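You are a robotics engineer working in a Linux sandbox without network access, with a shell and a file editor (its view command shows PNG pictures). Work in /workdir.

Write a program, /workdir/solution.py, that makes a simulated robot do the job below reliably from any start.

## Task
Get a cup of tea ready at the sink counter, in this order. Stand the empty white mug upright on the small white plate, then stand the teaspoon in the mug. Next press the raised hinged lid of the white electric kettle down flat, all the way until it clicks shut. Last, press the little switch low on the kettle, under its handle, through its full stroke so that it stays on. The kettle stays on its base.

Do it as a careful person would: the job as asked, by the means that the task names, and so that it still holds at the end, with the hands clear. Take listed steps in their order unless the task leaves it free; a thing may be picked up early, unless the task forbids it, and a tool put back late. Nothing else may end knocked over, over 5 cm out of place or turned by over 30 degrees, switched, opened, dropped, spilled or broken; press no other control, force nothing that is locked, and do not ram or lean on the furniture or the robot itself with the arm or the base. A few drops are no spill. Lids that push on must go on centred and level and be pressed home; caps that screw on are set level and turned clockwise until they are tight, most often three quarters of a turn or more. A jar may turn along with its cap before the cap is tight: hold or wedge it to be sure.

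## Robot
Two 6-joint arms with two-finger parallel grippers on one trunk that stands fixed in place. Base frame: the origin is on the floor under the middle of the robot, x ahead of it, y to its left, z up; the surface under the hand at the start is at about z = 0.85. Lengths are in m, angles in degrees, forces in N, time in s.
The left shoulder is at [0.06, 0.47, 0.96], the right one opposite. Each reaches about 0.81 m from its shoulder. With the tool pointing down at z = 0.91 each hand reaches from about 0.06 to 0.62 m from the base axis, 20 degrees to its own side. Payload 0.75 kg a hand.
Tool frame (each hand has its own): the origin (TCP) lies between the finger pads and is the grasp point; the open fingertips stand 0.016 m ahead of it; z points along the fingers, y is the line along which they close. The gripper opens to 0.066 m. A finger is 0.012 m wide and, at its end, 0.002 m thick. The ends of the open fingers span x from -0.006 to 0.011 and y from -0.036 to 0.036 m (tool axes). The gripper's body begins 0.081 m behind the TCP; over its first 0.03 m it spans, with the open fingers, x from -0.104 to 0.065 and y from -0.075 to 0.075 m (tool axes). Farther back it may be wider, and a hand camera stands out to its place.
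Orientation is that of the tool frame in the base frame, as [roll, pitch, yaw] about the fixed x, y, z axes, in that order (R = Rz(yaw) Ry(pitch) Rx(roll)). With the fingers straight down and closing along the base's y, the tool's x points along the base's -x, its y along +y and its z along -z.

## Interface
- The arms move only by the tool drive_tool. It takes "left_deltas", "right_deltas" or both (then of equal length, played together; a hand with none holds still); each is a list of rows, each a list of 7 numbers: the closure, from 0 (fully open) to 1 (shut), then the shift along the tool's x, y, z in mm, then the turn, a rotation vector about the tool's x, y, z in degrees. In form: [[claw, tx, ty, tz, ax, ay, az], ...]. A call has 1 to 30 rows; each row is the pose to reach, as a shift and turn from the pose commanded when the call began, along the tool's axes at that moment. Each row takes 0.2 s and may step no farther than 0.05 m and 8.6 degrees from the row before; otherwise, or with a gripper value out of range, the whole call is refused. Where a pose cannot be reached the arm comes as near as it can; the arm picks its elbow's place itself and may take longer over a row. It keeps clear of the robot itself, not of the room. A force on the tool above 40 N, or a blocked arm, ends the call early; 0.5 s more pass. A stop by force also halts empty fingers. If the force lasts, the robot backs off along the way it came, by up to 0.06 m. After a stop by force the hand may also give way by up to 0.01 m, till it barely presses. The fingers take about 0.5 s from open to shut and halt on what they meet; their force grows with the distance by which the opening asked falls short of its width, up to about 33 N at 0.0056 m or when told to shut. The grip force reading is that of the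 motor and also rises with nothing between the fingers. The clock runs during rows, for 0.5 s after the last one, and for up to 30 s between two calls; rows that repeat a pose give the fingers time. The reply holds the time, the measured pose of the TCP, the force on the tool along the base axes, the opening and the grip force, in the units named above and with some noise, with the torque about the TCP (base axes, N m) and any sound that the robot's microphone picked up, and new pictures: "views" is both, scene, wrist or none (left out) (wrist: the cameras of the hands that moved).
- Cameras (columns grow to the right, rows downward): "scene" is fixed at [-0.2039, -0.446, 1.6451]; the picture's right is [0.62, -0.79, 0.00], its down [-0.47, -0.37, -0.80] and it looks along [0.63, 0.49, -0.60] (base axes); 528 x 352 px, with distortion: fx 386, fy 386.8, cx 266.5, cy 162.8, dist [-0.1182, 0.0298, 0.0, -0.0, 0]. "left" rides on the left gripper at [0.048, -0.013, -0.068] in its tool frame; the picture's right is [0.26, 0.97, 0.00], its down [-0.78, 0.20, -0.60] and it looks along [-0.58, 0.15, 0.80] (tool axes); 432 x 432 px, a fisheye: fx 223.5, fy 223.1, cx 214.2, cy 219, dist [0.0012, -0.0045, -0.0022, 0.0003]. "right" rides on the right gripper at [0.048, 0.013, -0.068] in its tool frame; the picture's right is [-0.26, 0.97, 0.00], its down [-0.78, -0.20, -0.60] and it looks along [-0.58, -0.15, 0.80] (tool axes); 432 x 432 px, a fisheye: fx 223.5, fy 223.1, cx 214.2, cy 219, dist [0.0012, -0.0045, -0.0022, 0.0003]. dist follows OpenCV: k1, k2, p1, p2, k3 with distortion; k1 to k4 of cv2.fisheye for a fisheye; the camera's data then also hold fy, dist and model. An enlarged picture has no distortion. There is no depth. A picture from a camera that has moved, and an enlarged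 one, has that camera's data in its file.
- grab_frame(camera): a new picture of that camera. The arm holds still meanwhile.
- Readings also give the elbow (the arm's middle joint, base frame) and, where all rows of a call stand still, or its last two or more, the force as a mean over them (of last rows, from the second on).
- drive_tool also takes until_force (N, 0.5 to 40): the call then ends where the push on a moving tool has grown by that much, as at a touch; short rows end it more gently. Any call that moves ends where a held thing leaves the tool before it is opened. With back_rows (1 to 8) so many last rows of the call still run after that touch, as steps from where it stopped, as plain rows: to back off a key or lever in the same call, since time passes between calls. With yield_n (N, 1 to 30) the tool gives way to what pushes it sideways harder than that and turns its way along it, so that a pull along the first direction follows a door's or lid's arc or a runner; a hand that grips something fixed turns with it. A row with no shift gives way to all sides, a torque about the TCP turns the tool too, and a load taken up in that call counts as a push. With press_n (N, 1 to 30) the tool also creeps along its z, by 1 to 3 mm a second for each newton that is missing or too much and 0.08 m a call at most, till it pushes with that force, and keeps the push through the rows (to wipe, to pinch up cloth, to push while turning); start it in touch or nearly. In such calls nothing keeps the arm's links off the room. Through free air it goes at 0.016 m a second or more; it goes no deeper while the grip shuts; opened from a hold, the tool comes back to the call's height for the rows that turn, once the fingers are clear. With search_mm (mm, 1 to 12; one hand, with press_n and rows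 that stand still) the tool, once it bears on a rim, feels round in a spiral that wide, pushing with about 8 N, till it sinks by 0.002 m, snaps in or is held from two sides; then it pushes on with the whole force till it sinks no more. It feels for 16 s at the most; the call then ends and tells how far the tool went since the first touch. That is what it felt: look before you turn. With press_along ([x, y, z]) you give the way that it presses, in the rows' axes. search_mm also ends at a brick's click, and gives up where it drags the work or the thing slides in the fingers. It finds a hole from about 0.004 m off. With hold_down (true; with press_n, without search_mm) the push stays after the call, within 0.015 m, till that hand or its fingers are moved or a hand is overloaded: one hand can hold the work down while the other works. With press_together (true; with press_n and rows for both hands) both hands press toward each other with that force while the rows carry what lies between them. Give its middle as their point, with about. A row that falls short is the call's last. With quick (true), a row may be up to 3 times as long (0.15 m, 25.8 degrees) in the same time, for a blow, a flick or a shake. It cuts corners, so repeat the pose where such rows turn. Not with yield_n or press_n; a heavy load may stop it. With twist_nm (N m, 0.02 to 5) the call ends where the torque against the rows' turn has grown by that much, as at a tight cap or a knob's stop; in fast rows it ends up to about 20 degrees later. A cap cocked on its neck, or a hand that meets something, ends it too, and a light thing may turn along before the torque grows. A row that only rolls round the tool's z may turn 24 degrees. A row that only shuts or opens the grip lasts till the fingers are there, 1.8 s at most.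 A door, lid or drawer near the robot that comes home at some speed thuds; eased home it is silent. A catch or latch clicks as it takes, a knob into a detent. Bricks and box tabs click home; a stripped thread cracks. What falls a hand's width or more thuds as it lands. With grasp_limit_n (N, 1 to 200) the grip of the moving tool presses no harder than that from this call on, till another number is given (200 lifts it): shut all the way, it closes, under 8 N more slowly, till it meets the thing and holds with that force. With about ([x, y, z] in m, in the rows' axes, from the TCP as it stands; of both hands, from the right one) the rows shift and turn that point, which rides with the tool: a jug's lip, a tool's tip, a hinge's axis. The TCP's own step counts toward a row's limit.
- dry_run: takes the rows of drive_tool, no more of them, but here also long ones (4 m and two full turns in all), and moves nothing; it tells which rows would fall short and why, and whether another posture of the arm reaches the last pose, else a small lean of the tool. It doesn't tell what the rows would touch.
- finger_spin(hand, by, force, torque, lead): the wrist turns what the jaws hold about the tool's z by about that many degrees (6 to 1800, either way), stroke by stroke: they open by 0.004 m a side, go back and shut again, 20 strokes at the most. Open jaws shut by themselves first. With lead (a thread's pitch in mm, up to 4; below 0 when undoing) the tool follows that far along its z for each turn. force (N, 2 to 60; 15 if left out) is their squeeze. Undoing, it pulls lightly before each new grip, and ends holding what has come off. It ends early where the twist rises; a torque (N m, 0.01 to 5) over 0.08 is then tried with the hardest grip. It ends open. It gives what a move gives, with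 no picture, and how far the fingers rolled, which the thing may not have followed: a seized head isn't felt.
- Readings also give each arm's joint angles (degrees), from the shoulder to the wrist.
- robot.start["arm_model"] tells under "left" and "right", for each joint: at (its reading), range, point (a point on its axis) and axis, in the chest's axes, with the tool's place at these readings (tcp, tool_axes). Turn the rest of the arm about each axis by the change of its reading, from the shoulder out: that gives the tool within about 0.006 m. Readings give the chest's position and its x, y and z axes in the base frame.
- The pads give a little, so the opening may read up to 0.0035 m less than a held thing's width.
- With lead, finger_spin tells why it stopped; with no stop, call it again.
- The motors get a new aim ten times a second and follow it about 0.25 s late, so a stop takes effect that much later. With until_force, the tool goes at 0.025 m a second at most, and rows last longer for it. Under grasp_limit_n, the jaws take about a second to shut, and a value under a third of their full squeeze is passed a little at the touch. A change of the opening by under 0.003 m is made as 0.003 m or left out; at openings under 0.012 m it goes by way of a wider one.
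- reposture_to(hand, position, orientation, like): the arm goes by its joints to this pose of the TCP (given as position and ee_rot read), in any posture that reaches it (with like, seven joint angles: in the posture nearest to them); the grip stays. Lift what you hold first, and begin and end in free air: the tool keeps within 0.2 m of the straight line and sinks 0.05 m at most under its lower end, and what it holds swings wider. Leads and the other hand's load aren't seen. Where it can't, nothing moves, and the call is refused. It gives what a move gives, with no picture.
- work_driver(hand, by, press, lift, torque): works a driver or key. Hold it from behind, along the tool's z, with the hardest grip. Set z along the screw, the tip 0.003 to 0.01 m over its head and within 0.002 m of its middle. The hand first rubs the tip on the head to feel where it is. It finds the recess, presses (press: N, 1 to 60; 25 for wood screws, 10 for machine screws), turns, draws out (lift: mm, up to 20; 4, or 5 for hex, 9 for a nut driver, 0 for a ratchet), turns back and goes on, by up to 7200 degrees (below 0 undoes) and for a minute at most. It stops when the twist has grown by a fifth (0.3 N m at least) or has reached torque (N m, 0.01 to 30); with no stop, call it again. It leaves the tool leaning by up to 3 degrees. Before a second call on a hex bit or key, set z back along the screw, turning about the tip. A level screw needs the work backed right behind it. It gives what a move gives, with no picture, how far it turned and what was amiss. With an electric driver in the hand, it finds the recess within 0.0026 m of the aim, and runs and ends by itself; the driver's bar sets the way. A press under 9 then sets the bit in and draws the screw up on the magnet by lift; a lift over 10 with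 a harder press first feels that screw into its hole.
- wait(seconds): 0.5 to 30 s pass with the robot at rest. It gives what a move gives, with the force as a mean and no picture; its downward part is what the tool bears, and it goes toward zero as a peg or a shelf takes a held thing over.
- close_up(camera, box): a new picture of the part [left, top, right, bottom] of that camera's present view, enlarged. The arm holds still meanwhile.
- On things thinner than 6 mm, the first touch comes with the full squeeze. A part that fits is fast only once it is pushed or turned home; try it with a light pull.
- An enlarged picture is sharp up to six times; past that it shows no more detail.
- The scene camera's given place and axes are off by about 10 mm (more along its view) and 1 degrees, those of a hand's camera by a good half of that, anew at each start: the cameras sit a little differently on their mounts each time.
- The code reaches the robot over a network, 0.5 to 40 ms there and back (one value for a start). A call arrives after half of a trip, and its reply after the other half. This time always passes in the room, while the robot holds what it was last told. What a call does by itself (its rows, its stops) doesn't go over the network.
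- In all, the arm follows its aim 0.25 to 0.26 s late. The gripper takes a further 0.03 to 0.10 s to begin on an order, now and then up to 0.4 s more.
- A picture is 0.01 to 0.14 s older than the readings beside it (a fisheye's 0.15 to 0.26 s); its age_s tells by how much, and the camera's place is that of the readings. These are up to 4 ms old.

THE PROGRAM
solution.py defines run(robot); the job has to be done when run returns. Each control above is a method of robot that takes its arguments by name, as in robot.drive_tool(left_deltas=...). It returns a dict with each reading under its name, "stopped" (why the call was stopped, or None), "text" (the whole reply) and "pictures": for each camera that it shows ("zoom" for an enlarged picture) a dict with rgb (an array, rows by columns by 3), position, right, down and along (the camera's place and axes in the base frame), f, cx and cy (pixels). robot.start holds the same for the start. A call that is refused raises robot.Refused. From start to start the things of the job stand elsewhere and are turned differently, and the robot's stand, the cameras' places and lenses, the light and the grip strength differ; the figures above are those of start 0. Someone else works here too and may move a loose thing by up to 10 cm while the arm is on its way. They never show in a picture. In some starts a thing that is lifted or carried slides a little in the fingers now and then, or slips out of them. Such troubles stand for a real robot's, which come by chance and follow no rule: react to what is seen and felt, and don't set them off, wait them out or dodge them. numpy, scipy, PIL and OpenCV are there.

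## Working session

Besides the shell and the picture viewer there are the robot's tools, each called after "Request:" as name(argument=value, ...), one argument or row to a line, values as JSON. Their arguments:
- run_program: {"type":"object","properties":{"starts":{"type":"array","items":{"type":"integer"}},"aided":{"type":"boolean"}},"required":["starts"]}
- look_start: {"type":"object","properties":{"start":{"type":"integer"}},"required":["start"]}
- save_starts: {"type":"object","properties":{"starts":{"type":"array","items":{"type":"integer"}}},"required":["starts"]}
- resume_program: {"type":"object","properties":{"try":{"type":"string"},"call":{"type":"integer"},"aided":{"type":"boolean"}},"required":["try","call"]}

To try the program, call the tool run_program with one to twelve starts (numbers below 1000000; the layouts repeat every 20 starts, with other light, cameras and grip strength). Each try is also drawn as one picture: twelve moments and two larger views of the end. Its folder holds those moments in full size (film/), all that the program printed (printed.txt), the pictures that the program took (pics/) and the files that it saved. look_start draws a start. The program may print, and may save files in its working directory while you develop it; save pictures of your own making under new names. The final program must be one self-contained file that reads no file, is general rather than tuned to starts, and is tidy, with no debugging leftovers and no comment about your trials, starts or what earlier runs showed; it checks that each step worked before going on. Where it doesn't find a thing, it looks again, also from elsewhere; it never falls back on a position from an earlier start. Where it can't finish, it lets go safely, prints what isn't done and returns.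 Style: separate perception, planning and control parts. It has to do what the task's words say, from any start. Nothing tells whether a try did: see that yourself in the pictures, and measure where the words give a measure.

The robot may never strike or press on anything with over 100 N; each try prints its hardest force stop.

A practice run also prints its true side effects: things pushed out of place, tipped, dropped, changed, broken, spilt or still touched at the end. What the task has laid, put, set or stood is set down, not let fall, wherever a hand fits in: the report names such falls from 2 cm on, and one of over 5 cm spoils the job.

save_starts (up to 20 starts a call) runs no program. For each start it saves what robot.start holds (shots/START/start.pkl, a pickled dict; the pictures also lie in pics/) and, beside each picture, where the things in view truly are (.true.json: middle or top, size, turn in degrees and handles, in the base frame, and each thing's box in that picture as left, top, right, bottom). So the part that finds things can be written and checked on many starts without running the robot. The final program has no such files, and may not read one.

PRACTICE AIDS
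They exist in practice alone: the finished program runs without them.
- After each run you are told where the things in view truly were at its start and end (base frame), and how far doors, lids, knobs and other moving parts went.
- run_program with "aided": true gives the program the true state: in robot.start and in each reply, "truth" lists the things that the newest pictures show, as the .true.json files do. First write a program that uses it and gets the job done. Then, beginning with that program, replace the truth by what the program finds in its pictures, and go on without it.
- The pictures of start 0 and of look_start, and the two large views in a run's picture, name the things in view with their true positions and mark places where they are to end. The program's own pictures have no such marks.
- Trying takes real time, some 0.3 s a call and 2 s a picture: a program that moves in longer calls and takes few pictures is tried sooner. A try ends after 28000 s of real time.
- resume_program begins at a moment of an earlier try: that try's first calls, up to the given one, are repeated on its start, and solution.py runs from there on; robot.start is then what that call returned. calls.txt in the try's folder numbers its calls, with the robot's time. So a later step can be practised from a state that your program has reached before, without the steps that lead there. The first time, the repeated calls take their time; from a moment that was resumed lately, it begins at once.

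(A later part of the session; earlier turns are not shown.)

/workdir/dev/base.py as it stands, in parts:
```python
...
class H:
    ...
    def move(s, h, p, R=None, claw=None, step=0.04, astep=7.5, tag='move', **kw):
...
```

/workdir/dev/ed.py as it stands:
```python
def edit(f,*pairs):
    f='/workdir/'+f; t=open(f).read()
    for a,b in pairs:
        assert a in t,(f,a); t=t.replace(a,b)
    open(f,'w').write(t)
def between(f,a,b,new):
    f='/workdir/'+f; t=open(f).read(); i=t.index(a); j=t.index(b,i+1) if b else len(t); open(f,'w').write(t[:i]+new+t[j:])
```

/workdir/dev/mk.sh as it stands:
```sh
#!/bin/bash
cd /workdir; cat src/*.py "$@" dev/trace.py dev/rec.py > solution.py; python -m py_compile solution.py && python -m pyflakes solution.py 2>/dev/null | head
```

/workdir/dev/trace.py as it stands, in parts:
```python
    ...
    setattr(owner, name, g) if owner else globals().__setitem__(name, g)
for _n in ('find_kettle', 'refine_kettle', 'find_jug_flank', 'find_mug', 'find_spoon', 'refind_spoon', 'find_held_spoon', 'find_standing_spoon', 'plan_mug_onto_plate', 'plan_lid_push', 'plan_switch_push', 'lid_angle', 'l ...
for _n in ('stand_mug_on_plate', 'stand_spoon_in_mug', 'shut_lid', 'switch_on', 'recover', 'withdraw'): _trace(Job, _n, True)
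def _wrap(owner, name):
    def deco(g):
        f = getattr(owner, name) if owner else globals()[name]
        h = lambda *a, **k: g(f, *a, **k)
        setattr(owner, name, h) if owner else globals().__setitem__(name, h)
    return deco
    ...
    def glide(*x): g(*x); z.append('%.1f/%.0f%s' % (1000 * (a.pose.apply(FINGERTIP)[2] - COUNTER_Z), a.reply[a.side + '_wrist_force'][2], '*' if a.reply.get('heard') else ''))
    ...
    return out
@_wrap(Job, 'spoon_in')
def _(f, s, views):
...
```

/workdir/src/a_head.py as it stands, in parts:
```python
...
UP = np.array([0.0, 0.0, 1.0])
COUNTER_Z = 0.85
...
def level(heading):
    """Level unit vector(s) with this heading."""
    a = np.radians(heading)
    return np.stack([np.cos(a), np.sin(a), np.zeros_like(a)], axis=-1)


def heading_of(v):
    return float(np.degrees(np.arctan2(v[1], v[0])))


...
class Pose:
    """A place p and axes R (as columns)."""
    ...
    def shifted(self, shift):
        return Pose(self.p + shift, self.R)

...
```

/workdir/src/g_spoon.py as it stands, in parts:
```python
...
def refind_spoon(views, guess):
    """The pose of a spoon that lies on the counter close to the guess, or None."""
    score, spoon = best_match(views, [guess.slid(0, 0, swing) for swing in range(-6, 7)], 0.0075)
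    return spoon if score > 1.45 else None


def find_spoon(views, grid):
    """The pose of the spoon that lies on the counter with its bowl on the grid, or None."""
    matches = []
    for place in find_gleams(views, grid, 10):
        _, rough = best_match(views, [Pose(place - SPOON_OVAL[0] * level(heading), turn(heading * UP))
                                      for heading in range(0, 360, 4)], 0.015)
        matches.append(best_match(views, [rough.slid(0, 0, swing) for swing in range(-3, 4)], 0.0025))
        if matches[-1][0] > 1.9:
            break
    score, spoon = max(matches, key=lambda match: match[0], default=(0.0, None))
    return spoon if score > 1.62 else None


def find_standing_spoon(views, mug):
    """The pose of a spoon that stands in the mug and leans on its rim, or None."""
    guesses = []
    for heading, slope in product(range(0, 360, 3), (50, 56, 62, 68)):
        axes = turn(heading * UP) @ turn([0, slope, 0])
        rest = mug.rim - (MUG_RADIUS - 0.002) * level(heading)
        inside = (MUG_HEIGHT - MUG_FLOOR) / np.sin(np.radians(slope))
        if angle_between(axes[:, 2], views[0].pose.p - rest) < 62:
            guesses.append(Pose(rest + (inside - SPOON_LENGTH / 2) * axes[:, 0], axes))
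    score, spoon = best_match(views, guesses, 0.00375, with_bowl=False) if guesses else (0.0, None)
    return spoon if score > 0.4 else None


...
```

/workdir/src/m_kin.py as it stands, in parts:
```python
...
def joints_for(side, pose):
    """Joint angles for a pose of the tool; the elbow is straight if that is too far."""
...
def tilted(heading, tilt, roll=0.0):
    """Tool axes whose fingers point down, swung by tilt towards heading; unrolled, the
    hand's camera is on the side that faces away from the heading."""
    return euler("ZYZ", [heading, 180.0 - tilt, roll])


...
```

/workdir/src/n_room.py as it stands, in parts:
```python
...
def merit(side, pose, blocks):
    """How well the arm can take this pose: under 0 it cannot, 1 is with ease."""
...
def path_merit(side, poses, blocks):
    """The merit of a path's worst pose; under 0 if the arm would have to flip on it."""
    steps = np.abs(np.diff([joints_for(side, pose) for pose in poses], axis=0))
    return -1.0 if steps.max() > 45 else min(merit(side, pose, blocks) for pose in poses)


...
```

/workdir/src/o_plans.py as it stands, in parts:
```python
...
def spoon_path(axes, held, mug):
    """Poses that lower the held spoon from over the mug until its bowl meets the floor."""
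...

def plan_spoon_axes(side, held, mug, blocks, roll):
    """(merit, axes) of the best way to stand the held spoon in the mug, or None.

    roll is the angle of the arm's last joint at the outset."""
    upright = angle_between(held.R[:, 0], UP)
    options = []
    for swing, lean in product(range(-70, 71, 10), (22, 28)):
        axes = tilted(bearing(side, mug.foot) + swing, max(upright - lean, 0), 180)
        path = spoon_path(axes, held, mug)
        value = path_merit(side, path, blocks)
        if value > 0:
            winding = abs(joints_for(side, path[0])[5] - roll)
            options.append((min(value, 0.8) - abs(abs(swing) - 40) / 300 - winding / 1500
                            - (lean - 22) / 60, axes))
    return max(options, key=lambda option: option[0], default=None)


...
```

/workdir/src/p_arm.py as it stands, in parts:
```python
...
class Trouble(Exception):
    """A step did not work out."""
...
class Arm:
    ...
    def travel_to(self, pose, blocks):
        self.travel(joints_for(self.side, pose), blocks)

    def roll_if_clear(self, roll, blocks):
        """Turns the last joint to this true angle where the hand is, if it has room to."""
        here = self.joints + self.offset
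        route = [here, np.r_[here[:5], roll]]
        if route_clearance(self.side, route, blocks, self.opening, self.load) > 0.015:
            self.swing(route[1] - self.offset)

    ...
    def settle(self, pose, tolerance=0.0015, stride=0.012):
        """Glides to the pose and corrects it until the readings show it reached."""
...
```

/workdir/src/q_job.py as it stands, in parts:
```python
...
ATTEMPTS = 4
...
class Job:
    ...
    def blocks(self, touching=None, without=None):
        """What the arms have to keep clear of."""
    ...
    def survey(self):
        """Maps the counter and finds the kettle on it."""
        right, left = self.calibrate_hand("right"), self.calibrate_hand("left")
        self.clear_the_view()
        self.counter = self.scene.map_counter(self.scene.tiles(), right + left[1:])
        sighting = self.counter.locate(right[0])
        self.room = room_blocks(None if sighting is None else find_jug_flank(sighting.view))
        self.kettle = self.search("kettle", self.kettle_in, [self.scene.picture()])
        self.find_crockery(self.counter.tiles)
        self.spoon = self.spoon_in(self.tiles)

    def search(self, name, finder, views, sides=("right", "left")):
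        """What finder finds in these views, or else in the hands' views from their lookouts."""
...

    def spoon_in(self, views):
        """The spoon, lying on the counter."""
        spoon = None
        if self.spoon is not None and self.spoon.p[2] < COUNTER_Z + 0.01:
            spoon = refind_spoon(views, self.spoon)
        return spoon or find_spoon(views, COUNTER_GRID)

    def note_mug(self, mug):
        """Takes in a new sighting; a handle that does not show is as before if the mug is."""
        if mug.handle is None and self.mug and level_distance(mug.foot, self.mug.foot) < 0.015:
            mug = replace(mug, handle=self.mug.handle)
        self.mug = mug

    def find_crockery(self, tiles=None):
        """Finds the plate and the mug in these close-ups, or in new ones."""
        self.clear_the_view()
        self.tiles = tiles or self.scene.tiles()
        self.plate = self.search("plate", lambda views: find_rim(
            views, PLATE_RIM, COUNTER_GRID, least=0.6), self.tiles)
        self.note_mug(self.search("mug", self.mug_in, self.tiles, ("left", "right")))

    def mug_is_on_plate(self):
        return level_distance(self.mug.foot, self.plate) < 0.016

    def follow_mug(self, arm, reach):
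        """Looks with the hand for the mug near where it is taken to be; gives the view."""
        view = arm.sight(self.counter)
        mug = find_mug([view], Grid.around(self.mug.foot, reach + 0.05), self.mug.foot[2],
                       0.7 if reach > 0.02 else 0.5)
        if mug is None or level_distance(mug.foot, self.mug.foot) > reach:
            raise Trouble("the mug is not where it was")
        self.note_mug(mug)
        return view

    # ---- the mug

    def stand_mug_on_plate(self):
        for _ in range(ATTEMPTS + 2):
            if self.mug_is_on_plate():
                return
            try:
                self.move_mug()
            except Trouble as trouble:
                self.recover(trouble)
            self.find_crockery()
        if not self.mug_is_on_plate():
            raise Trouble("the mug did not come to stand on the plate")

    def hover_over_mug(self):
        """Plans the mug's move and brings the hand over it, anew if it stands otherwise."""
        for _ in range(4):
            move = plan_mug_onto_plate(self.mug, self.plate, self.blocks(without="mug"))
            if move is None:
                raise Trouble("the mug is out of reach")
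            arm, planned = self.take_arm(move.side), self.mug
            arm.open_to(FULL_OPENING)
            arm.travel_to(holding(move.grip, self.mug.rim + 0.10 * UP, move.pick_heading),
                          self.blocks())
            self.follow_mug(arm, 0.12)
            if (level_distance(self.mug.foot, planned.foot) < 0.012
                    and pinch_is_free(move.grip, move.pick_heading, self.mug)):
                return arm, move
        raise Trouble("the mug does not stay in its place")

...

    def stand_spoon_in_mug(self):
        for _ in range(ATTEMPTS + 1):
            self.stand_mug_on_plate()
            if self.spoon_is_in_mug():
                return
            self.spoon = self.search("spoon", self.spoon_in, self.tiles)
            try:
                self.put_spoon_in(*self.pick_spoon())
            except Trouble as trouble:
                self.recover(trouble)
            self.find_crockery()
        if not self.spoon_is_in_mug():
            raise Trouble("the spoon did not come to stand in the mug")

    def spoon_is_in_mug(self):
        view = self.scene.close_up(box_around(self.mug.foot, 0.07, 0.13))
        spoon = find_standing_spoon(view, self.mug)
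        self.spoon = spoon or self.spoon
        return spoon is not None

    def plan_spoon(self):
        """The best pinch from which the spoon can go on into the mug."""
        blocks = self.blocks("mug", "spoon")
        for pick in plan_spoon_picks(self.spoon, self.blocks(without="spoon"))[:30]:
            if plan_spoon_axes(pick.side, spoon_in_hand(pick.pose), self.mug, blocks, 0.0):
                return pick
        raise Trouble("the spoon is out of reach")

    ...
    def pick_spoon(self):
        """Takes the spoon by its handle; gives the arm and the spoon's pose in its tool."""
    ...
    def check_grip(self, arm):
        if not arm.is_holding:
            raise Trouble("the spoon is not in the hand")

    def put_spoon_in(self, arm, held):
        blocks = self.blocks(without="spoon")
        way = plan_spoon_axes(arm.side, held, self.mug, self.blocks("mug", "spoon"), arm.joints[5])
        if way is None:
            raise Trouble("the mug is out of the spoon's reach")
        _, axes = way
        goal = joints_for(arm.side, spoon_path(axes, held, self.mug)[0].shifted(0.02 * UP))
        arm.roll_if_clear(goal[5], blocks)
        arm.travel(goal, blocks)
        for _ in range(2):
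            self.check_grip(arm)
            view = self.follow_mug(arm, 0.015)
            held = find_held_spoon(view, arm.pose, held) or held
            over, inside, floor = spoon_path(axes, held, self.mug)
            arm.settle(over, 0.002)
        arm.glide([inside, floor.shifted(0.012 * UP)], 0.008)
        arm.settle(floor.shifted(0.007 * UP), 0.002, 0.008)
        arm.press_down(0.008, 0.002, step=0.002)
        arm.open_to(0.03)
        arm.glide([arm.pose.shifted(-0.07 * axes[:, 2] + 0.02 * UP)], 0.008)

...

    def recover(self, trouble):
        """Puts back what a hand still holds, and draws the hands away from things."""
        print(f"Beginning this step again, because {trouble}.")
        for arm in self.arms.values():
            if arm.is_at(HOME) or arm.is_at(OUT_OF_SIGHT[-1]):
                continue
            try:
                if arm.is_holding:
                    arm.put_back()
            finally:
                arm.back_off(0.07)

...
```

View /workdir/view/a.png

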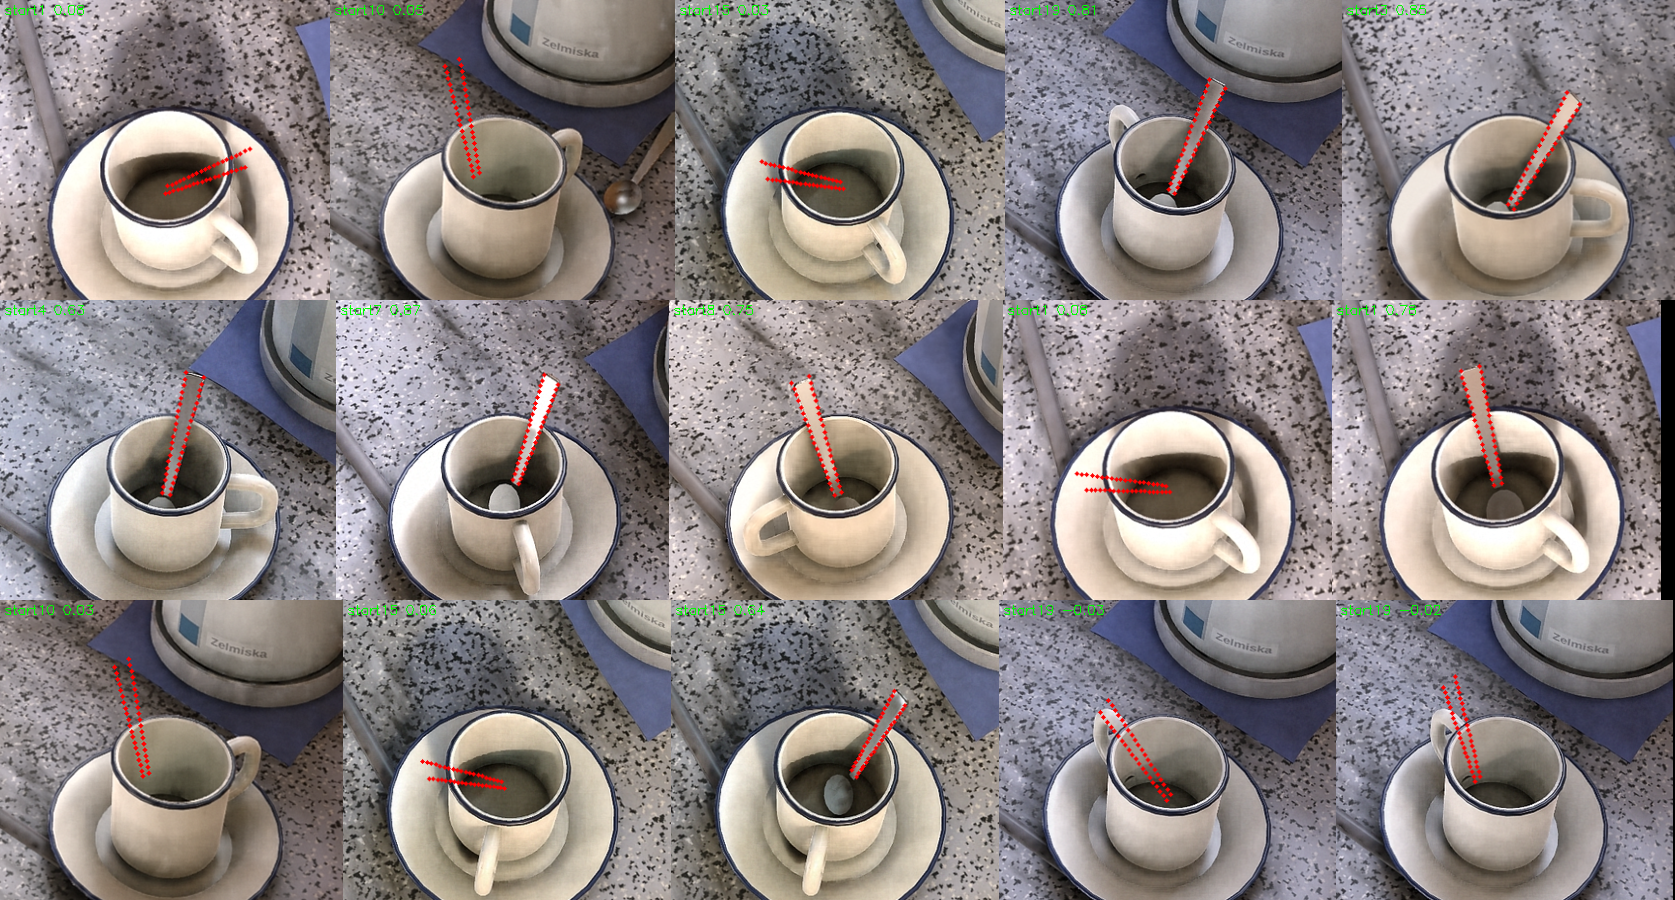

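```bash
cd /workdir && python - <<'E'
exec(open('dev/ed.py').read())
edit('src/g_spoon.py',('score > 0.4 ','score > 0.35 '),('score > 1.62 ','score > 1.6 '),('score > 1.45 ','score > 1.4 '),('matches[-1][0] > 1.9','matches[-1][0] > 1.8'))
edit('src/o_plans.py',('''def plan_spoon_axes(''','''def spoon_lookout(axes, mug):
    """A pose from which the hand with the spoon sees the mug, on its way to these axes."""
    heading = heading_of(axes[:, 2])
    return Pose(mug.rim + 0.05 * UP - 0.07 * level(heading), tilted(heading, 30, 180))


def plan_spoon_axes('''),
('''        path = spoon_path(axes, held, mug)
        value = path_merit(side, path, blocks)
''','''        path = spoon_path(axes, held, mug)
        value = min(path_merit(side, path, blocks), merit(side, spoon_lookout(axes, mug), blocks))
'''))
between('src/q_job.py','    def stand_spoon_in_mug','    def plan_spoon(self)','''    def stand_spoon_in_mug(self):
        for attempts_left in range(ATTEMPTS + 1, -1, -1):
            self.stand_mug_on_plate()
            self.spoon = self.search("spoon", lambda views: find_standing_spoon(views, self.mug)
                                     or self.lying_spoon_in(views), self.tiles)
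            if self.spoon_is_in_mug():
                return
            if attempts_left:
                self.attempt(self.move_spoon)
                self.find_crockery()
        raise Trouble("the spoon did not come to stand in the mug")

    def spoon_is_in_mug(self):
        return self.spoon is not None and self.spoon.p[2] > COUNTER_Z + 0.04

    def move_spoon(self):
        self.put_spoon_in(*self.pick_spoon())

''')
between('src/q_job.py','''        goal = joints_for(arm.side, spoon_path''','''        arm.glide([inside''','''        lookout = spoon_lookout(axes, self.mug)
        arm.roll_if_clear(joints_for(arm.side, lookout)[5], blocks)
        arm.travel_to(lookout, blocks)
        self.check_grip(arm)
        self.follow_mug(arm, 0.015)
        over, inside, floor = spoon_path(axes, held, self.mug)
        arm.travel_to(over.shifted(0.025 * UP), self.blocks(without="spoon"))
        arm.settle(over, 0.002)
        self.check_grip(arm)
''')
between('src/q_job.py','    def stand_mug_on_plate','    def hover_over_mug','''    def stand_mug_on_plate(self):
        for _ in range(ATTEMPTS + 2):
            if not self.mug_is_on_plate():
                self.attempt(self.move_mug)
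                self.find_crockery()
        if not self.mug_is_on_plate():
            raise Trouble("the mug did not come to stand on the plate")

''')
edit('src/q_job.py',('def spoon_in(self, views):\n        """The spoon, lying on the counter."""','def lying_spoon_in(self, views):'),('self.spoon_in(','self.lying_spoon_in('),
('if self.spoon is not None and self.spoon.p[2] < COUNTER_Z + 0.01:','if self.spoon is not None and not self.spoon_is_in_mug():'),
('''near where it is taken to be; gives the view."""''','''near where it is taken to be."""'''),('''        self.note_mug(mug)
        return view
''','''        self.note_mug(mug)
'''),
('''    def recover(self, trouble):''','''    def attempt(self, move, *arguments):
        """Gives what the move gives, or None after recovering from trouble in it."""
        try:
            return move(*arguments)
        except Trouble as trouble:
            self.recover(trouble)

    def recover(self, trouble):'''))
edit('dev/trace.py',("'find_held_spoon', ",""),("@_wrap(Job, 'spoon_in')","@_wrap(Job, 'lying_spoon_in')"))
E
python dev/t14.py | cut -c1-120; dev/mk.sh
```

```text
0 [ 0.354 -0.099] l m 0.59 relay 0.00 | r 0.80 skew 0 pitch 0 -116 | 0.27 [ 68.   5. 106. -78.  52. -80.] roll clear 25 
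1 [ 0.355 -0.099] l m 0.59 relay 0.00 | r 0.57 skew 16 pitch 0 157 | 0.25 [ 35.   5. 106.  78.  52.  80.] roll clear 25 
2 [ 0.355 -0.184] l m 0.88 relay 0.18 | r 0.80 skew 0 pitch 0 -90 | 0.29 [ 63.  -5. 119. -79.  54. -76.] roll clear 25 3
3 [ 0.356 -0.017] l m 0.88 relay 0.00 | r 0.80 skew 0 pitch 0 81 | 0.30 [43. 17. 90. 75. 51. 86.] roll clear 25 2
4 [ 0.353 -0.049] l m 0.86 relay 0.00 | r 0.80 skew 0 pitch 0 97 | 0.29 [41. 12. 97. 76. 51. 83.] roll clear 25 3
5 [0.355 0.035] l m 0.88 relay 0.00 | r 0.80 skew 0 pitch 0 26 | 0.26 [47. 25. 77. 71. 51. 92.] roll clear 25 2
6 [ 0.354 -0.073] l m 0.73 relay 0.00 | r 0.80 skew 0 pitch 0 31 | 0.27 [ 38.   9. 101.  77.  51.  81.] roll clear 25 3
7 [ 0.352 -0.018] l m 0.85 relay 0.00 | r 0.80 skew 0 pitch 0 145 | 0.26 [43. 16. 90. 75. 51. 86.] roll clear 25 2
8 [ 0.357 -0.065] l m 0.77 relay 0.00 | r 0.80 skew 0 pitch 0 65 | 0.29 [39. 10. 99. 77. 51. 82.] roll clear 25 3
9 [0.355 0.026] l m 0.88 relay 0.00 | r 0.80 skew 0 pitch 0 -63 | 0.28 [ 72.  23.  79. -72.  51. -91.] roll clear 25 2
10 [ 0.354 -0.145] l m 0.88 relay 0.17 | r 0.43 skew -24 pitch 0 -153 | 0.25 [ 66.  -1. 113. -79.  53. -78.] roll clear 
11 [ 0.364 -0.107] l m 0.59 relay 0.00 | r 0.80 skew 0 pitch 0 -92 | 0.29 [ 66.   5. 106. -78.  52. -80.] roll clear 25 
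12 [ 0.353 -0.096] l m 0.59 relay 0.00 | r 0.80 skew 0 pitch 0 -92 | 0.29 [ 68.   5. 106. -78.  52. -80.] roll clear 25 
13 [ 0.354 -0.002] l m 0.88 relay 0.00 | r 0.80 skew 0 pitch 0 -16 | 0.26 [ 71.  19.  86. -74.  51. -88.] roll clear 25 
14 [ 0.348 -0.089] l m 0.73 relay 0.00 | r 0.80 skew 0 pitch 0 -24 | 0.27 [ 69.   6. 105. -78.  52. -80.] roll clear 25 
15 [ 0.352 -0.174] l m 0.88 relay 0.17 | r 0.80 skew 0 pitch 0 -122 | 0.27 [ 64.  -5. 118. -79.  54. -76.] roll clear 25
16 [ 0.357 -0.027] l m 0.88 relay 0.00 | r 0.80 skew 0 pitch 0 22 | 0.26 [42. 15. 92. 75. 51. 85.] roll clear 25 3
17 [ 0.351 -0.144] l m 0.88 relay 0.17 | r 0.80 skew 0 pitch 0 -97 | 0.28 [ 66.  -1. 114. -79.  53. -77.] roll clear 25 
18 [0.356 0.02 ] l m 0.88 relay 0.00 | r 0.80 skew 0 pitch 0 124 | 0.28 [46. 23. 81. 72. 51. 91.] roll clear 25 2
19 [ 0.36  -0.179] l m 0.59 relay 0.18 | r 0.49 skew -8 pitch 8 49 | -0.08 [ 26.  -2. 118.  83.  53.  73.] roll clear 25
```

Request:
run_program(
  starts=[10,19,2,11,9,12],
)

```text
start 10: the program ran to its end; ended at 384 s after 264 calls; force stops 0; side effects: none; picture: runs/012_start10/film.png
truly, at the start (base frame, m): white mug middle [0.529, 0.204, 0.889], turned 22.0 degrees; small enamel plate middle [0.354, -0.145, 0.859], turned -115.0 degrees; teaspoon middle [0.493, -0.265, 0.853], turned -158.0 degrees; grounds mug top [0.512, 0.197, 0.856], turned 22.0 degrees; kettle lid middle [0.593, -0.125, 1.119], turned to 82.0 degrees (shut 0.0, open 82.0); kettle switch middle [0.602, -0.177, 0.889], turned to 0.0 degrees (shut 0.0, open 14.0); water jug middle [0.416, -0.6, 0.925], turned 0.0 degrees; sponge middle [0.281, -0.379, 0.87]; sink tap middle [0.603, 0.46, 1.053], turned to 0.0 degrees (shut 0.0, open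 120.0); immersion heater middle [0.448, -0.48, 0.867], turned 180.0 degrees; coffee bean jar lid middle [0.26, -0.76, 0.964], turned -90.0 degrees; coffee bean jar middle [0.26, -0.76, 0.909], turned -90.0 degrees; sink blind winder middle [0.652, -0.426, 1.344], turned to 0.0 degrees (shut 0.0, open 1440.0); immersion heater plug middle [0.688, -0.55, 1.0], turned -90.0 degrees; kettle base plug middle [0.688, -0.36, 1.0], turned -90.0 degrees; immersion heater switch middle [0.67, -0.66, 0.993], turned to -0.0 degrees (shut 0.0, open 55.0)
truly, at the end (base frame, m): white mug middle [0.372, -0.151, 0.894], turned -21.0 degrees; small enamel plate middle [0.354, -0.145, 0.859], turned -115.0 degrees; teaspoon middle [0.377, -0.14, 0.917], turned -171.0 degrees; grounds mug top [0.354, -0.145, 0.861], turned -21.0 degrees; kettle lid middle [0.585, -0.082, 1.065], turned to -0.0 degrees (shut 0.0, open 82.0); kettle switch middle [0.601, -0.179, 0.879], turned to 14.0 degrees (shut 0.0, open 14.0); water jug middle [0.416, -0.6, 0.925], turned 0.0 degrees; sponge middle [0.281, -0.379, 0.87]; sink tap middle [0.603, 0.46, 1.053], turned to 0.0 degrees (shut 0.0, open 120.0); immersion heater middle [0.448, -0.48, 0.867], turned 180.0 degrees; coffee bean jar lid middle [0.26, -0.76, 0.964], turned -90.0 degrees; sink blind winder middle [0.652, -0.426, 1.344], turned to 0.0 degrees (shut 0.0, open 1440.0); coffee bean jar middle [0.26, -0.76, 0.909], turned -90.0 degrees; immersion heater plug middle [0.688, -0.55, 1.0], turned -90.0 degrees; kettle base plug middle [0.688, -0.36, 1.0], turned -90.0 degrees; immersion heater switch middle [0.67, -0.66, 0.993], turned to -0.0 degrees (shut 0.0, open 55.0)
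truly, parts that move: kettle lid turns from 0 (shut) to 82 (open) degrees: 82 at the start, -0 to 82 on the way, -0 at the end; kettle switch turns from 0 (shut) to 14 (open) degrees: 0 at the start, 0 to 14 on the way, 14 at the end; sink tap turns from 0 (shut) to 120 (open) degrees: 0 at the start, 0 to 0 on the way, 0 at the end; sink blind winder turns from 0 (shut) to 1440 (open) degrees: 0 at the start, 0 to 0 on the way, 0 at the end; immersion heater switch turns from 0 (shut) to 55 (open) degrees: -0 at the start, -0 to -0 on the way, -0 at the end

start 19: the program ran to its end; ended at 381 s after 268 calls; force stops 0; side effects: none; picture: runs/012_start19/film.png
truly, at the start (base frame, m): white mug middle [0.561, 0.077, 0.889], turned 98.0 degrees; small enamel plate middle [0.36, -0.179, 0.859], turned 36.0 degrees; teaspoon middle [0.389, -0.342, 0.853], turned -23.0 degrees; kettle lid middle [0.593, -0.175, 1.119], turned to 82.0 degrees (shut 0.0, open 82.0); kettle switch middle [0.602, -0.227, 0.889], turned to 0.0 degrees (shut 0.0, open 14.0); sponge middle [0.281, -0.429, 0.87]; water jug middle [0.416, -0.65, 0.925], turned 0.0 degrees; sink tap middle [0.603, 0.41, 1.053], turned to 0.0 degrees (shut 0.0, open 120.0); immersion heater middle [0.448, -0.53, 0.867], turned 180.0 degrees; coffee bean jar lid middle [0.26, -0.81, 0.964], turned -90.0 degrees; sink blind winder middle [0.652, -0.476, 1.344], turned to 0.0 degrees (shut 0.0, open 1440.0); kettle base plug middle [0.688, -0.41, 1.0], turned -90.0 degrees; coffee bean jar middle [0.26, -0.81, 0.909], turned -90.0 degrees; immersion heater plug middle [0.688, -0.6, 1.0], turned -90.0 degrees
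truly, at the end (base frame, m): white mug middle [0.365, -0.157, 0.894], turned 80.0 degrees; small enamel plate middle [0.36, -0.179, 0.859], turned 36.0 degrees; teaspoon middle [0.362, -0.155, 0.916], turned -93.0 degrees; grounds mug top [0.361, -0.175, 0.861], turned 80.0 degrees; kettle lid middle [0.583, -0.131, 1.065], turned to -0.0 degrees (shut 0.0, open 82.0); kettle switch middle [0.601, -0.229, 0.88], turned to 14.0 degrees (shut 0.0, open 14.0); sponge middle [0.281, -0.429, 0.87]; sink tap middle [0.603, 0.41, 1.053], turned to 0.0 degrees (shut 0.0, open 120.0); water jug middle [0.416, -0.65, 0.925], turned 0.0 degrees; immersion heater middle [0.448, -0.53, 0.867], turned 180.0 degrees; sink blind winder middle [0.652, -0.476, 1.344], turned to 0.0 degrees (shut 0.0, open 1440.0); coffee bean jar lid middle [0.26, -0.81, 0.964], turned -90.0 degrees; kettle base plug middle [0.688, -0.41, 1.0], turned -90.0 degrees; immersion heater plug middle [0.688, -0.6, 1.0], turned -90.0 degrees; coffee bean jar middle [0.26, -0.81, 0.909], turned -90.0 degrees
truly, parts that move: kettle lid turns from 0 (shut) to 82 (open) degrees: 82 at the start, -0 to 82 on the way, -0 at the end; kettle switch turns from 0 (shut) to 14 (open) degrees: 0 at the start, 0 to 14 on the way, 14 at the end; sink tap turns from 0 (shut) to 120 (open) degrees: 0 at the start, 0 to 0 on the way, 0 at the end; sink blind winder turns from 0 (shut) to 1440 (open) degrees: 0 at the start, 0 to 0 on the way, 0 at the end
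Beginning this step again, because the mug is not where it was.

start 2: the program ran to its end; ended at 343 s after 241 calls; force stops 0; side effects: none; picture: runs/012_start2/film.png
truly, at the start (base frame, m): white mug middle [0.502, 0.073, 0.889], turned -69.0 degrees; small enamel plate middle [0.355, -0.184, 0.859], turned 158.0 degrees; teaspoon middle [0.499, -0.387, 0.853], turned 96.0 degrees; grounds mug top [0.495, 0.09, 0.856], turned -69.0 degrees; kettle lid middle [0.593, -0.175, 1.119], turned to 82.0 degrees (shut 0.0, open 82.0); kettle switch middle [0.602, -0.227, 0.889], turned to 0.0 degrees (shut 0.0, open 14.0); sponge middle [0.281, -0.429, 0.87]; water jug middle [0.416, -0.65, 0.925], turned 0.0 degrees; sink tap middle [0.603, 0.41, 1.053], turned to 0.0 degrees (shut 0.0, open 120.0); immersion heater middle [0.448, -0.53, 0.867], turned 180.0 degrees; coffee bean jar lid middle [0.26, -0.81, 0.964], turned -90.0 degrees; sink blind winder middle [0.652, -0.476, 1.344], turned to 0.0 degrees (shut 0.0, open 1440.0); kettle base plug middle [0.688, -0.41, 1.0], turned -90.0 degrees; immersion heater plug middle [0.688, -0.6, 1.0], turned -90.0 degrees; coffee bean jar middle [0.26, -0.81, 0.909], turned -90.0 degrees
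truly, at the end (base frame, m): white mug middle [0.358, -0.2, 0.894], turned -88.0 degrees; small enamel plate middle [0.355, -0.184, 0.859], turned 158.0 degrees; teaspoon middle [0.375, -0.181, 0.914], turned -175.0 degrees; grounds mug top [0.357, -0.182, 0.861], turned -88.0 degrees; kettle lid middle [0.587, -0.129, 1.065], turned to -0.0 degrees (shut 0.0, open 82.0); kettle switch middle [0.607, -0.225, 0.879], turned to 14.0 degrees (shut 0.0, open 14.0); sponge middle [0.281, -0.429, 0.87]; sink tap middle [0.603, 0.41, 1.053], turned to 0.0 degrees (shut 0.0, open 120.0); water jug middle [0.416, -0.65, 0.925], turned 0.0 degrees; immersion heater middle [0.448, -0.53, 0.867], turned 180.0 degrees; sink blind winder middle [0.652, -0.476, 1.344], turned to 0.0 degrees (shut 0.0, open 1440.0); coffee bean jar lid middle [0.26, -0.81, 0.964], turned -90.0 degrees; kettle base plug middle [0.688, -0.41, 1.0], turned -90.0 degrees; immersion heater plug middle [0.688, -0.6, 1.0], turned -90.0 degrees; coffee bean jar middle [0.26, -0.81, 0.909], turned -90.0 degrees
truly, parts that move: kettle lid turns from 0 (shut) to 82 (open) degrees: 82 at the start, -0 to 82 on the way, -0 at the end; kettle switch turns from 0 (shut) to 14 (open) degrees: 0 at the start, 0 to 14 on the way, 14 at the end; sink tap turns from 0 (shut) to 120 (open) degrees: 0 at the start, 0 to 0 on the way, 0 at the end; sink blind winder turns from 0 (shut) to 1440 (open) degrees: 0 at the start, 0 to 0 on the way, 0 at the end; immersion heater switch turns from 0 (shut) to 55 (open) degrees: -0 at the start, -0 to -0 on the way, -0 at the end

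start 11: the program ran to its end; ended at 285 s after 198 calls; force stops 0; side effects: none; picture: runs/012_start11/film.png
truly, at the start (base frame, m): white mug middle [0.538, 0.177, 0.889], turned -44.0 degrees; small enamel plate middle [0.364, -0.107, 0.859], turned 137.0 degrees; teaspoon middle [0.444, -0.351, 0.853], turned 104.0 degrees; kettle lid middle [0.593, -0.125, 1.119], turned to 82.0 degrees (shut 0.0, open 82.0); kettle switch middle [0.602, -0.177, 0.889], turned to 0.0 degrees (shut 0.0, open 14.0); water jug middle [0.416, -0.6, 0.925], turned 0.0 degrees; sponge middle [0.281, -0.379, 0.87]; sink tap middle [0.603, 0.46, 1.053], turned to 0.0 degrees (shut 0.0, open 120.0); immersion heater middle [0.448, -0.48, 0.867], turned 180.0 degrees; coffee bean jar lid middle [0.26, -0.76, 0.964], turned -90.0 degrees; coffee bean jar middle [0.26, -0.76, 0.909], turned -90.0 degrees; sink blind winder middle [0.652, -0.426, 1.344], turned to 0.0 degrees (shut 0.0, open 1440.0); immersion heater plug middle [0.688, -0.55, 1.0], turned -90.0 degrees; kettle base plug middle [0.688, -0.36, 1.0], turned -90.0 degrees; immersion heater switch middle [0.67, -0.66, 0.993], turned to -0.0 degrees (shut 0.0, open 55.0)
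truly, at the end (base frame, m): white mug middle [0.376, -0.123, 0.894], turned -62.0 degrees; small enamel plate middle [0.364, -0.108, 0.859], turned 137.0 degrees; teaspoon middle [0.384, -0.105, 0.914], turned -174.0 degrees; grounds mug top [0.367, -0.107, 0.861], turned -62.0 degrees; kettle lid middle [0.585, -0.075, 1.065], turned to -0.0 degrees (shut 0.0, open 82.0); kettle switch middle [0.6, -0.174, 0.88], turned to 14.0 degrees (shut 0.0, open 14.0); water jug middle [0.416, -0.6, 0.925], turned 0.0 degrees; sponge middle [0.281, -0.379, 0.87]; sink tap middle [0.603, 0.46, 1.053], turned to 0.0 degrees (shut 0.0, open 120.0); immersion heater middle [0.448, -0.48, 0.867], turned 180.0 degrees; coffee bean jar lid middle [0.26, -0.76, 0.964], turned -90.0 degrees; coffee bean jar middle [0.26, -0.76, 0.909], turned -90.0 degrees; sink blind winder middle [0.652, -0.426, 1.344], turned to 0.0 degrees (shut 0.0, open 1440.0); immersion heater plug middle [0.688, -0.55, 1.0], turned -90.0 degrees; kettle base plug middle [0.688, -0.36, 1.0], turned -90.0 degrees; immersion heater switch middle [0.67, -0.66, 0.993], turned to -0.0 degrees (shut 0.0, open 55.0)
truly, parts that move: kettle lid turns from 0 (shut) to 82 (open) degrees: 82 at the start, -0 to 82 on the way, -0 at the end; kettle switch turns from 0 (shut) to 14 (open) degrees: 0 at the start, 0 to 14 on the way, 14 at the end; sink tap turns from 0 (shut) to 120 (open) degrees: 0 at the start, 0 to 0 on the way, 0 at the end; sink blind winder turns from 0 (shut) to 1440 (open) degrees: 0 at the start, 0 to 0 on the way, 0 at the end; immersion heater switch turns from 0 (shut) to 55 (open) degrees: -0 at the start, -0 to -0 on the way, -0 at the end

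start 9: the program ran to its end; ended at 335 s after 228 calls; force stops 5, the hardest at 46 N; side effects: none; picture: runs/012_start9/film.png
truly, at the start (base frame, m): white mug middle [0.44, 0.177, 0.889], turned 167.0 degrees; small enamel plate middle [0.355, 0.026, 0.859], turned 121.0 degrees; teaspoon middle [0.487, -0.328, 0.853], turned 77.0 degrees; grounds mug top [0.458, 0.173, 0.856], turned 167.0 degrees; kettle lid middle [0.593, -0.125, 1.119], turned to 82.0 degrees (shut 0.0, open 82.0); kettle switch middle [0.602, -0.177, 0.889], turned to 0.0 degrees (shut 0.0, open 14.0); water jug middle [0.416, -0.6, 0.925], turned 0.0 degrees; sponge middle [0.281, -0.379, 0.87]; sink tap middle [0.603, 0.46, 1.053], turned to 0.0 degrees (shut 0.0, open 120.0); immersion heater middle [0.448, -0.48, 0.867], turned 180.0 degrees; coffee bean jar lid middle [0.26, -0.76, 0.964], turned -90.0 degrees; coffee bean jar middle [0.26, -0.76, 0.909], turned -90.0 degrees; sink blind winder middle [0.652, -0.426, 1.344], turned to 0.0 degrees (shut 0.0, open 1440.0); immersion heater plug middle [0.688, -0.55, 1.0], turned -90.0 degrees; kettle base plug middle [0.688, -0.36, 1.0], turned -90.0 degrees; immersion heater switch middle [0.67, -0.66, 0.993], turned to -0.0 degrees (shut 0.0, open 55.0)
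truly, at the end (base frame, m): white mug middle [0.343, 0.044, 0.894], turned 138.0 degrees; small enamel plate middle [0.355, 0.026, 0.859], turned 121.0 degrees; teaspoon middle [0.487, -0.328, 0.853], turned 77.0 degrees; grounds mug top [0.357, 0.031, 0.861], turned 138.0 degrees; kettle lid middle [0.593, -0.125, 1.119], turned to 82.0 degrees (shut 0.0, open 82.0); kettle switch middle [0.602, -0.177, 0.889], turned to 0.0 degrees (shut 0.0, open 14.0); water jug middle [0.416, -0.6, 0.925], turned 0.0 degrees; sponge middle [0.281, -0.379, 0.87]; sink tap middle [0.603, 0.46, 1.053], turned to 0.0 degrees (shut 0.0, open 120.0); immersion heater middle [0.448, -0.48, 0.867], turned 180.0 degrees; coffee bean jar lid middle [0.26, -0.76, 0.964], turned -90.0 degrees; coffee bean jar middle [0.26, -0.76, 0.909], turned -90.0 degrees; sink blind winder middle [0.652, -0.426, 1.344], turned to 0.0 degrees (shut 0.0, open 1440.0); immersion heater plug middle [0.688, -0.55, 1.0], turned -90.0 degrees; kettle base plug middle [0.688, -0.36, 1.0], turned -90.0 degrees; immersion heater cord middle [0.65, -0.503, 0.875]
truly, parts that move: kettle lid turns from 0 (shut) to 82 (open) degrees: 82 at the start, 82 to 82 on the way, 82 at the end; kettle switch turns from 0 (shut) to 14 (open) degrees: 0 at the start, 0 to 0 on the way, 0 at the end; sink tap turns from 0 (shut) to 120 (open) degrees: 0 at the start, 0 to 0 on the way, 0 at the end; sink blind winder turns from 0 (shut) to 1440 (open) degrees: 0 at the start, 0 to 0 on the way, 0 at the end; immersion heater switch turns from 0 (shut) to 55 (open) degrees: -0 at the start, -0 to -0 on the way, -0 at the end
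Beginning this step again, because the right arm was stopped (stopped in row 2 (right hand): the force on the tool passed its limit at 46 N (the readings are from after the stop); the commanded pose is now the measured one).
Beginning this step again, because the right arm was stopped (stopped in row 2 (right hand): the force on the tool passed its limit at 46 N (the readings are from after the stop); the commanded pose is now the measured one).
Beginning this step again, because the right arm was stopped (stopped in row 2 (right hand): the force on the tool passed its limit at 41 N (the readings are from after the stop); the commanded pose is now the measured one).
Beginning this step again, because the right arm was stopped (stopped in row 2 (right hand): the force on the tool passed its limit at 42 N (the readings are from after the stop); the commanded pose is now the measured one).
Beginning this step again, because the right arm was stopped (stopped in row 2 (right hand): the force on the tool passed its limit at 43 N (the readings are from after the stop); the commanded pose is now the measured one).
Not done, because the spoon did not come to stand in the mug: standing the spoon in the mug; shutting the kettle's lid; switching the kettle on

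start 12: the program ran to its end; ended at 290 s after 191 calls; force stops 0; side effects: none; picture: runs/012_start12/film.png
truly, at the start (base frame, m): white mug middle [0.529, 0.162, 0.889], turned -13.0 degrees; small enamel plate middle [0.353, -0.096, 0.86], turned -47.0 degrees; teaspoon middle [0.397, -0.375, 0.853], turned 102.0 degrees; grounds mug top [0.511, 0.166, 0.856], turned -13.0 degrees; kettle lid middle [0.593, -0.175, 1.119], turned to 82.0 degrees (shut 0.0, open 82.0); kettle switch middle [0.602, -0.227, 0.889], turned to 0.0 degrees (shut 0.0, open 14.0); sponge middle [0.281, -0.429, 0.87]; water jug middle [0.416, -0.65, 0.925], turned 0.0 degrees; sink tap middle [0.603, 0.41, 1.053], turned to 0.0 degrees (shut 0.0, open 120.0); immersion heater middle [0.448, -0.53, 0.867], turned 180.0 degrees; coffee bean jar lid middle [0.26, -0.81, 0.964], turned -90.0 degrees; sink blind winder middle [0.652, -0.476, 1.344], turned to 0.0 degrees (shut 0.0, open 1440.0); kettle base plug middle [0.688, -0.41, 1.0], turned -90.0 degrees; coffee bean jar middle [0.26, -0.81, 0.909], turned -90.0 degrees; immersion heater plug middle [0.688, -0.6, 1.0], turned -90.0 degrees
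truly, at the end (base frame, m): white mug middle [0.368, -0.106, 0.894], turned -33.0 degrees; small enamel plate middle [0.354, -0.096, 0.86], turned -47.0 degrees; teaspoon middle [0.373, -0.096, 0.916], turned -171.0 degrees; grounds mug top [0.352, -0.096, 0.861], turned -33.0 degrees; kettle lid middle [0.584, -0.131, 1.065], turned to -0.0 degrees (shut 0.0, open 82.0); kettle switch middle [0.602, -0.228, 0.879], turned to 14.0 degrees (shut 0.0, open 14.0); sponge middle [0.281, -0.429, 0.87]; sink tap middle [0.603, 0.41, 1.053], turned to 0.0 degrees (shut 0.0, open 120.0); water jug middle [0.416, -0.65, 0.925], turned 0.0 degrees; immersion heater middle [0.448, -0.53, 0.867], turned 180.0 degrees; sink blind winder middle [0.652, -0.476, 1.344], turned to 0.0 degrees (shut 0.0, open 1440.0); coffee bean jar lid middle [0.26, -0.81, 0.964], turned -90.0 degrees; kettle base plug middle [0.688, -0.41, 1.0], turned -90.0 degrees; immersion heater plug middle [0.688, -0.6, 1.0], turned -90.0 degrees; coffee bean jar middle [0.26, -0.81, 0.909], turned -90.0 degrees
truly, parts that move: kettle lid turns from 0 (shut) to 82 (open) degrees: 82 at the start, -0 to 82 on the way, -0 at the end; kettle switch turns from 0 (shut) to 14 (open) degrees: 0 at the start, 0 to 14 on the way, 14 at the end; sink tap turns from 0 (shut) to 120 (open) degrees: 0 at the start, 0 to 0 on the way, 0 at the end; sink blind winder turns from 0 (shut) to 1440 (open) degrees: 0 at the start, 0 to 0 on the way, 0 at the end
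```

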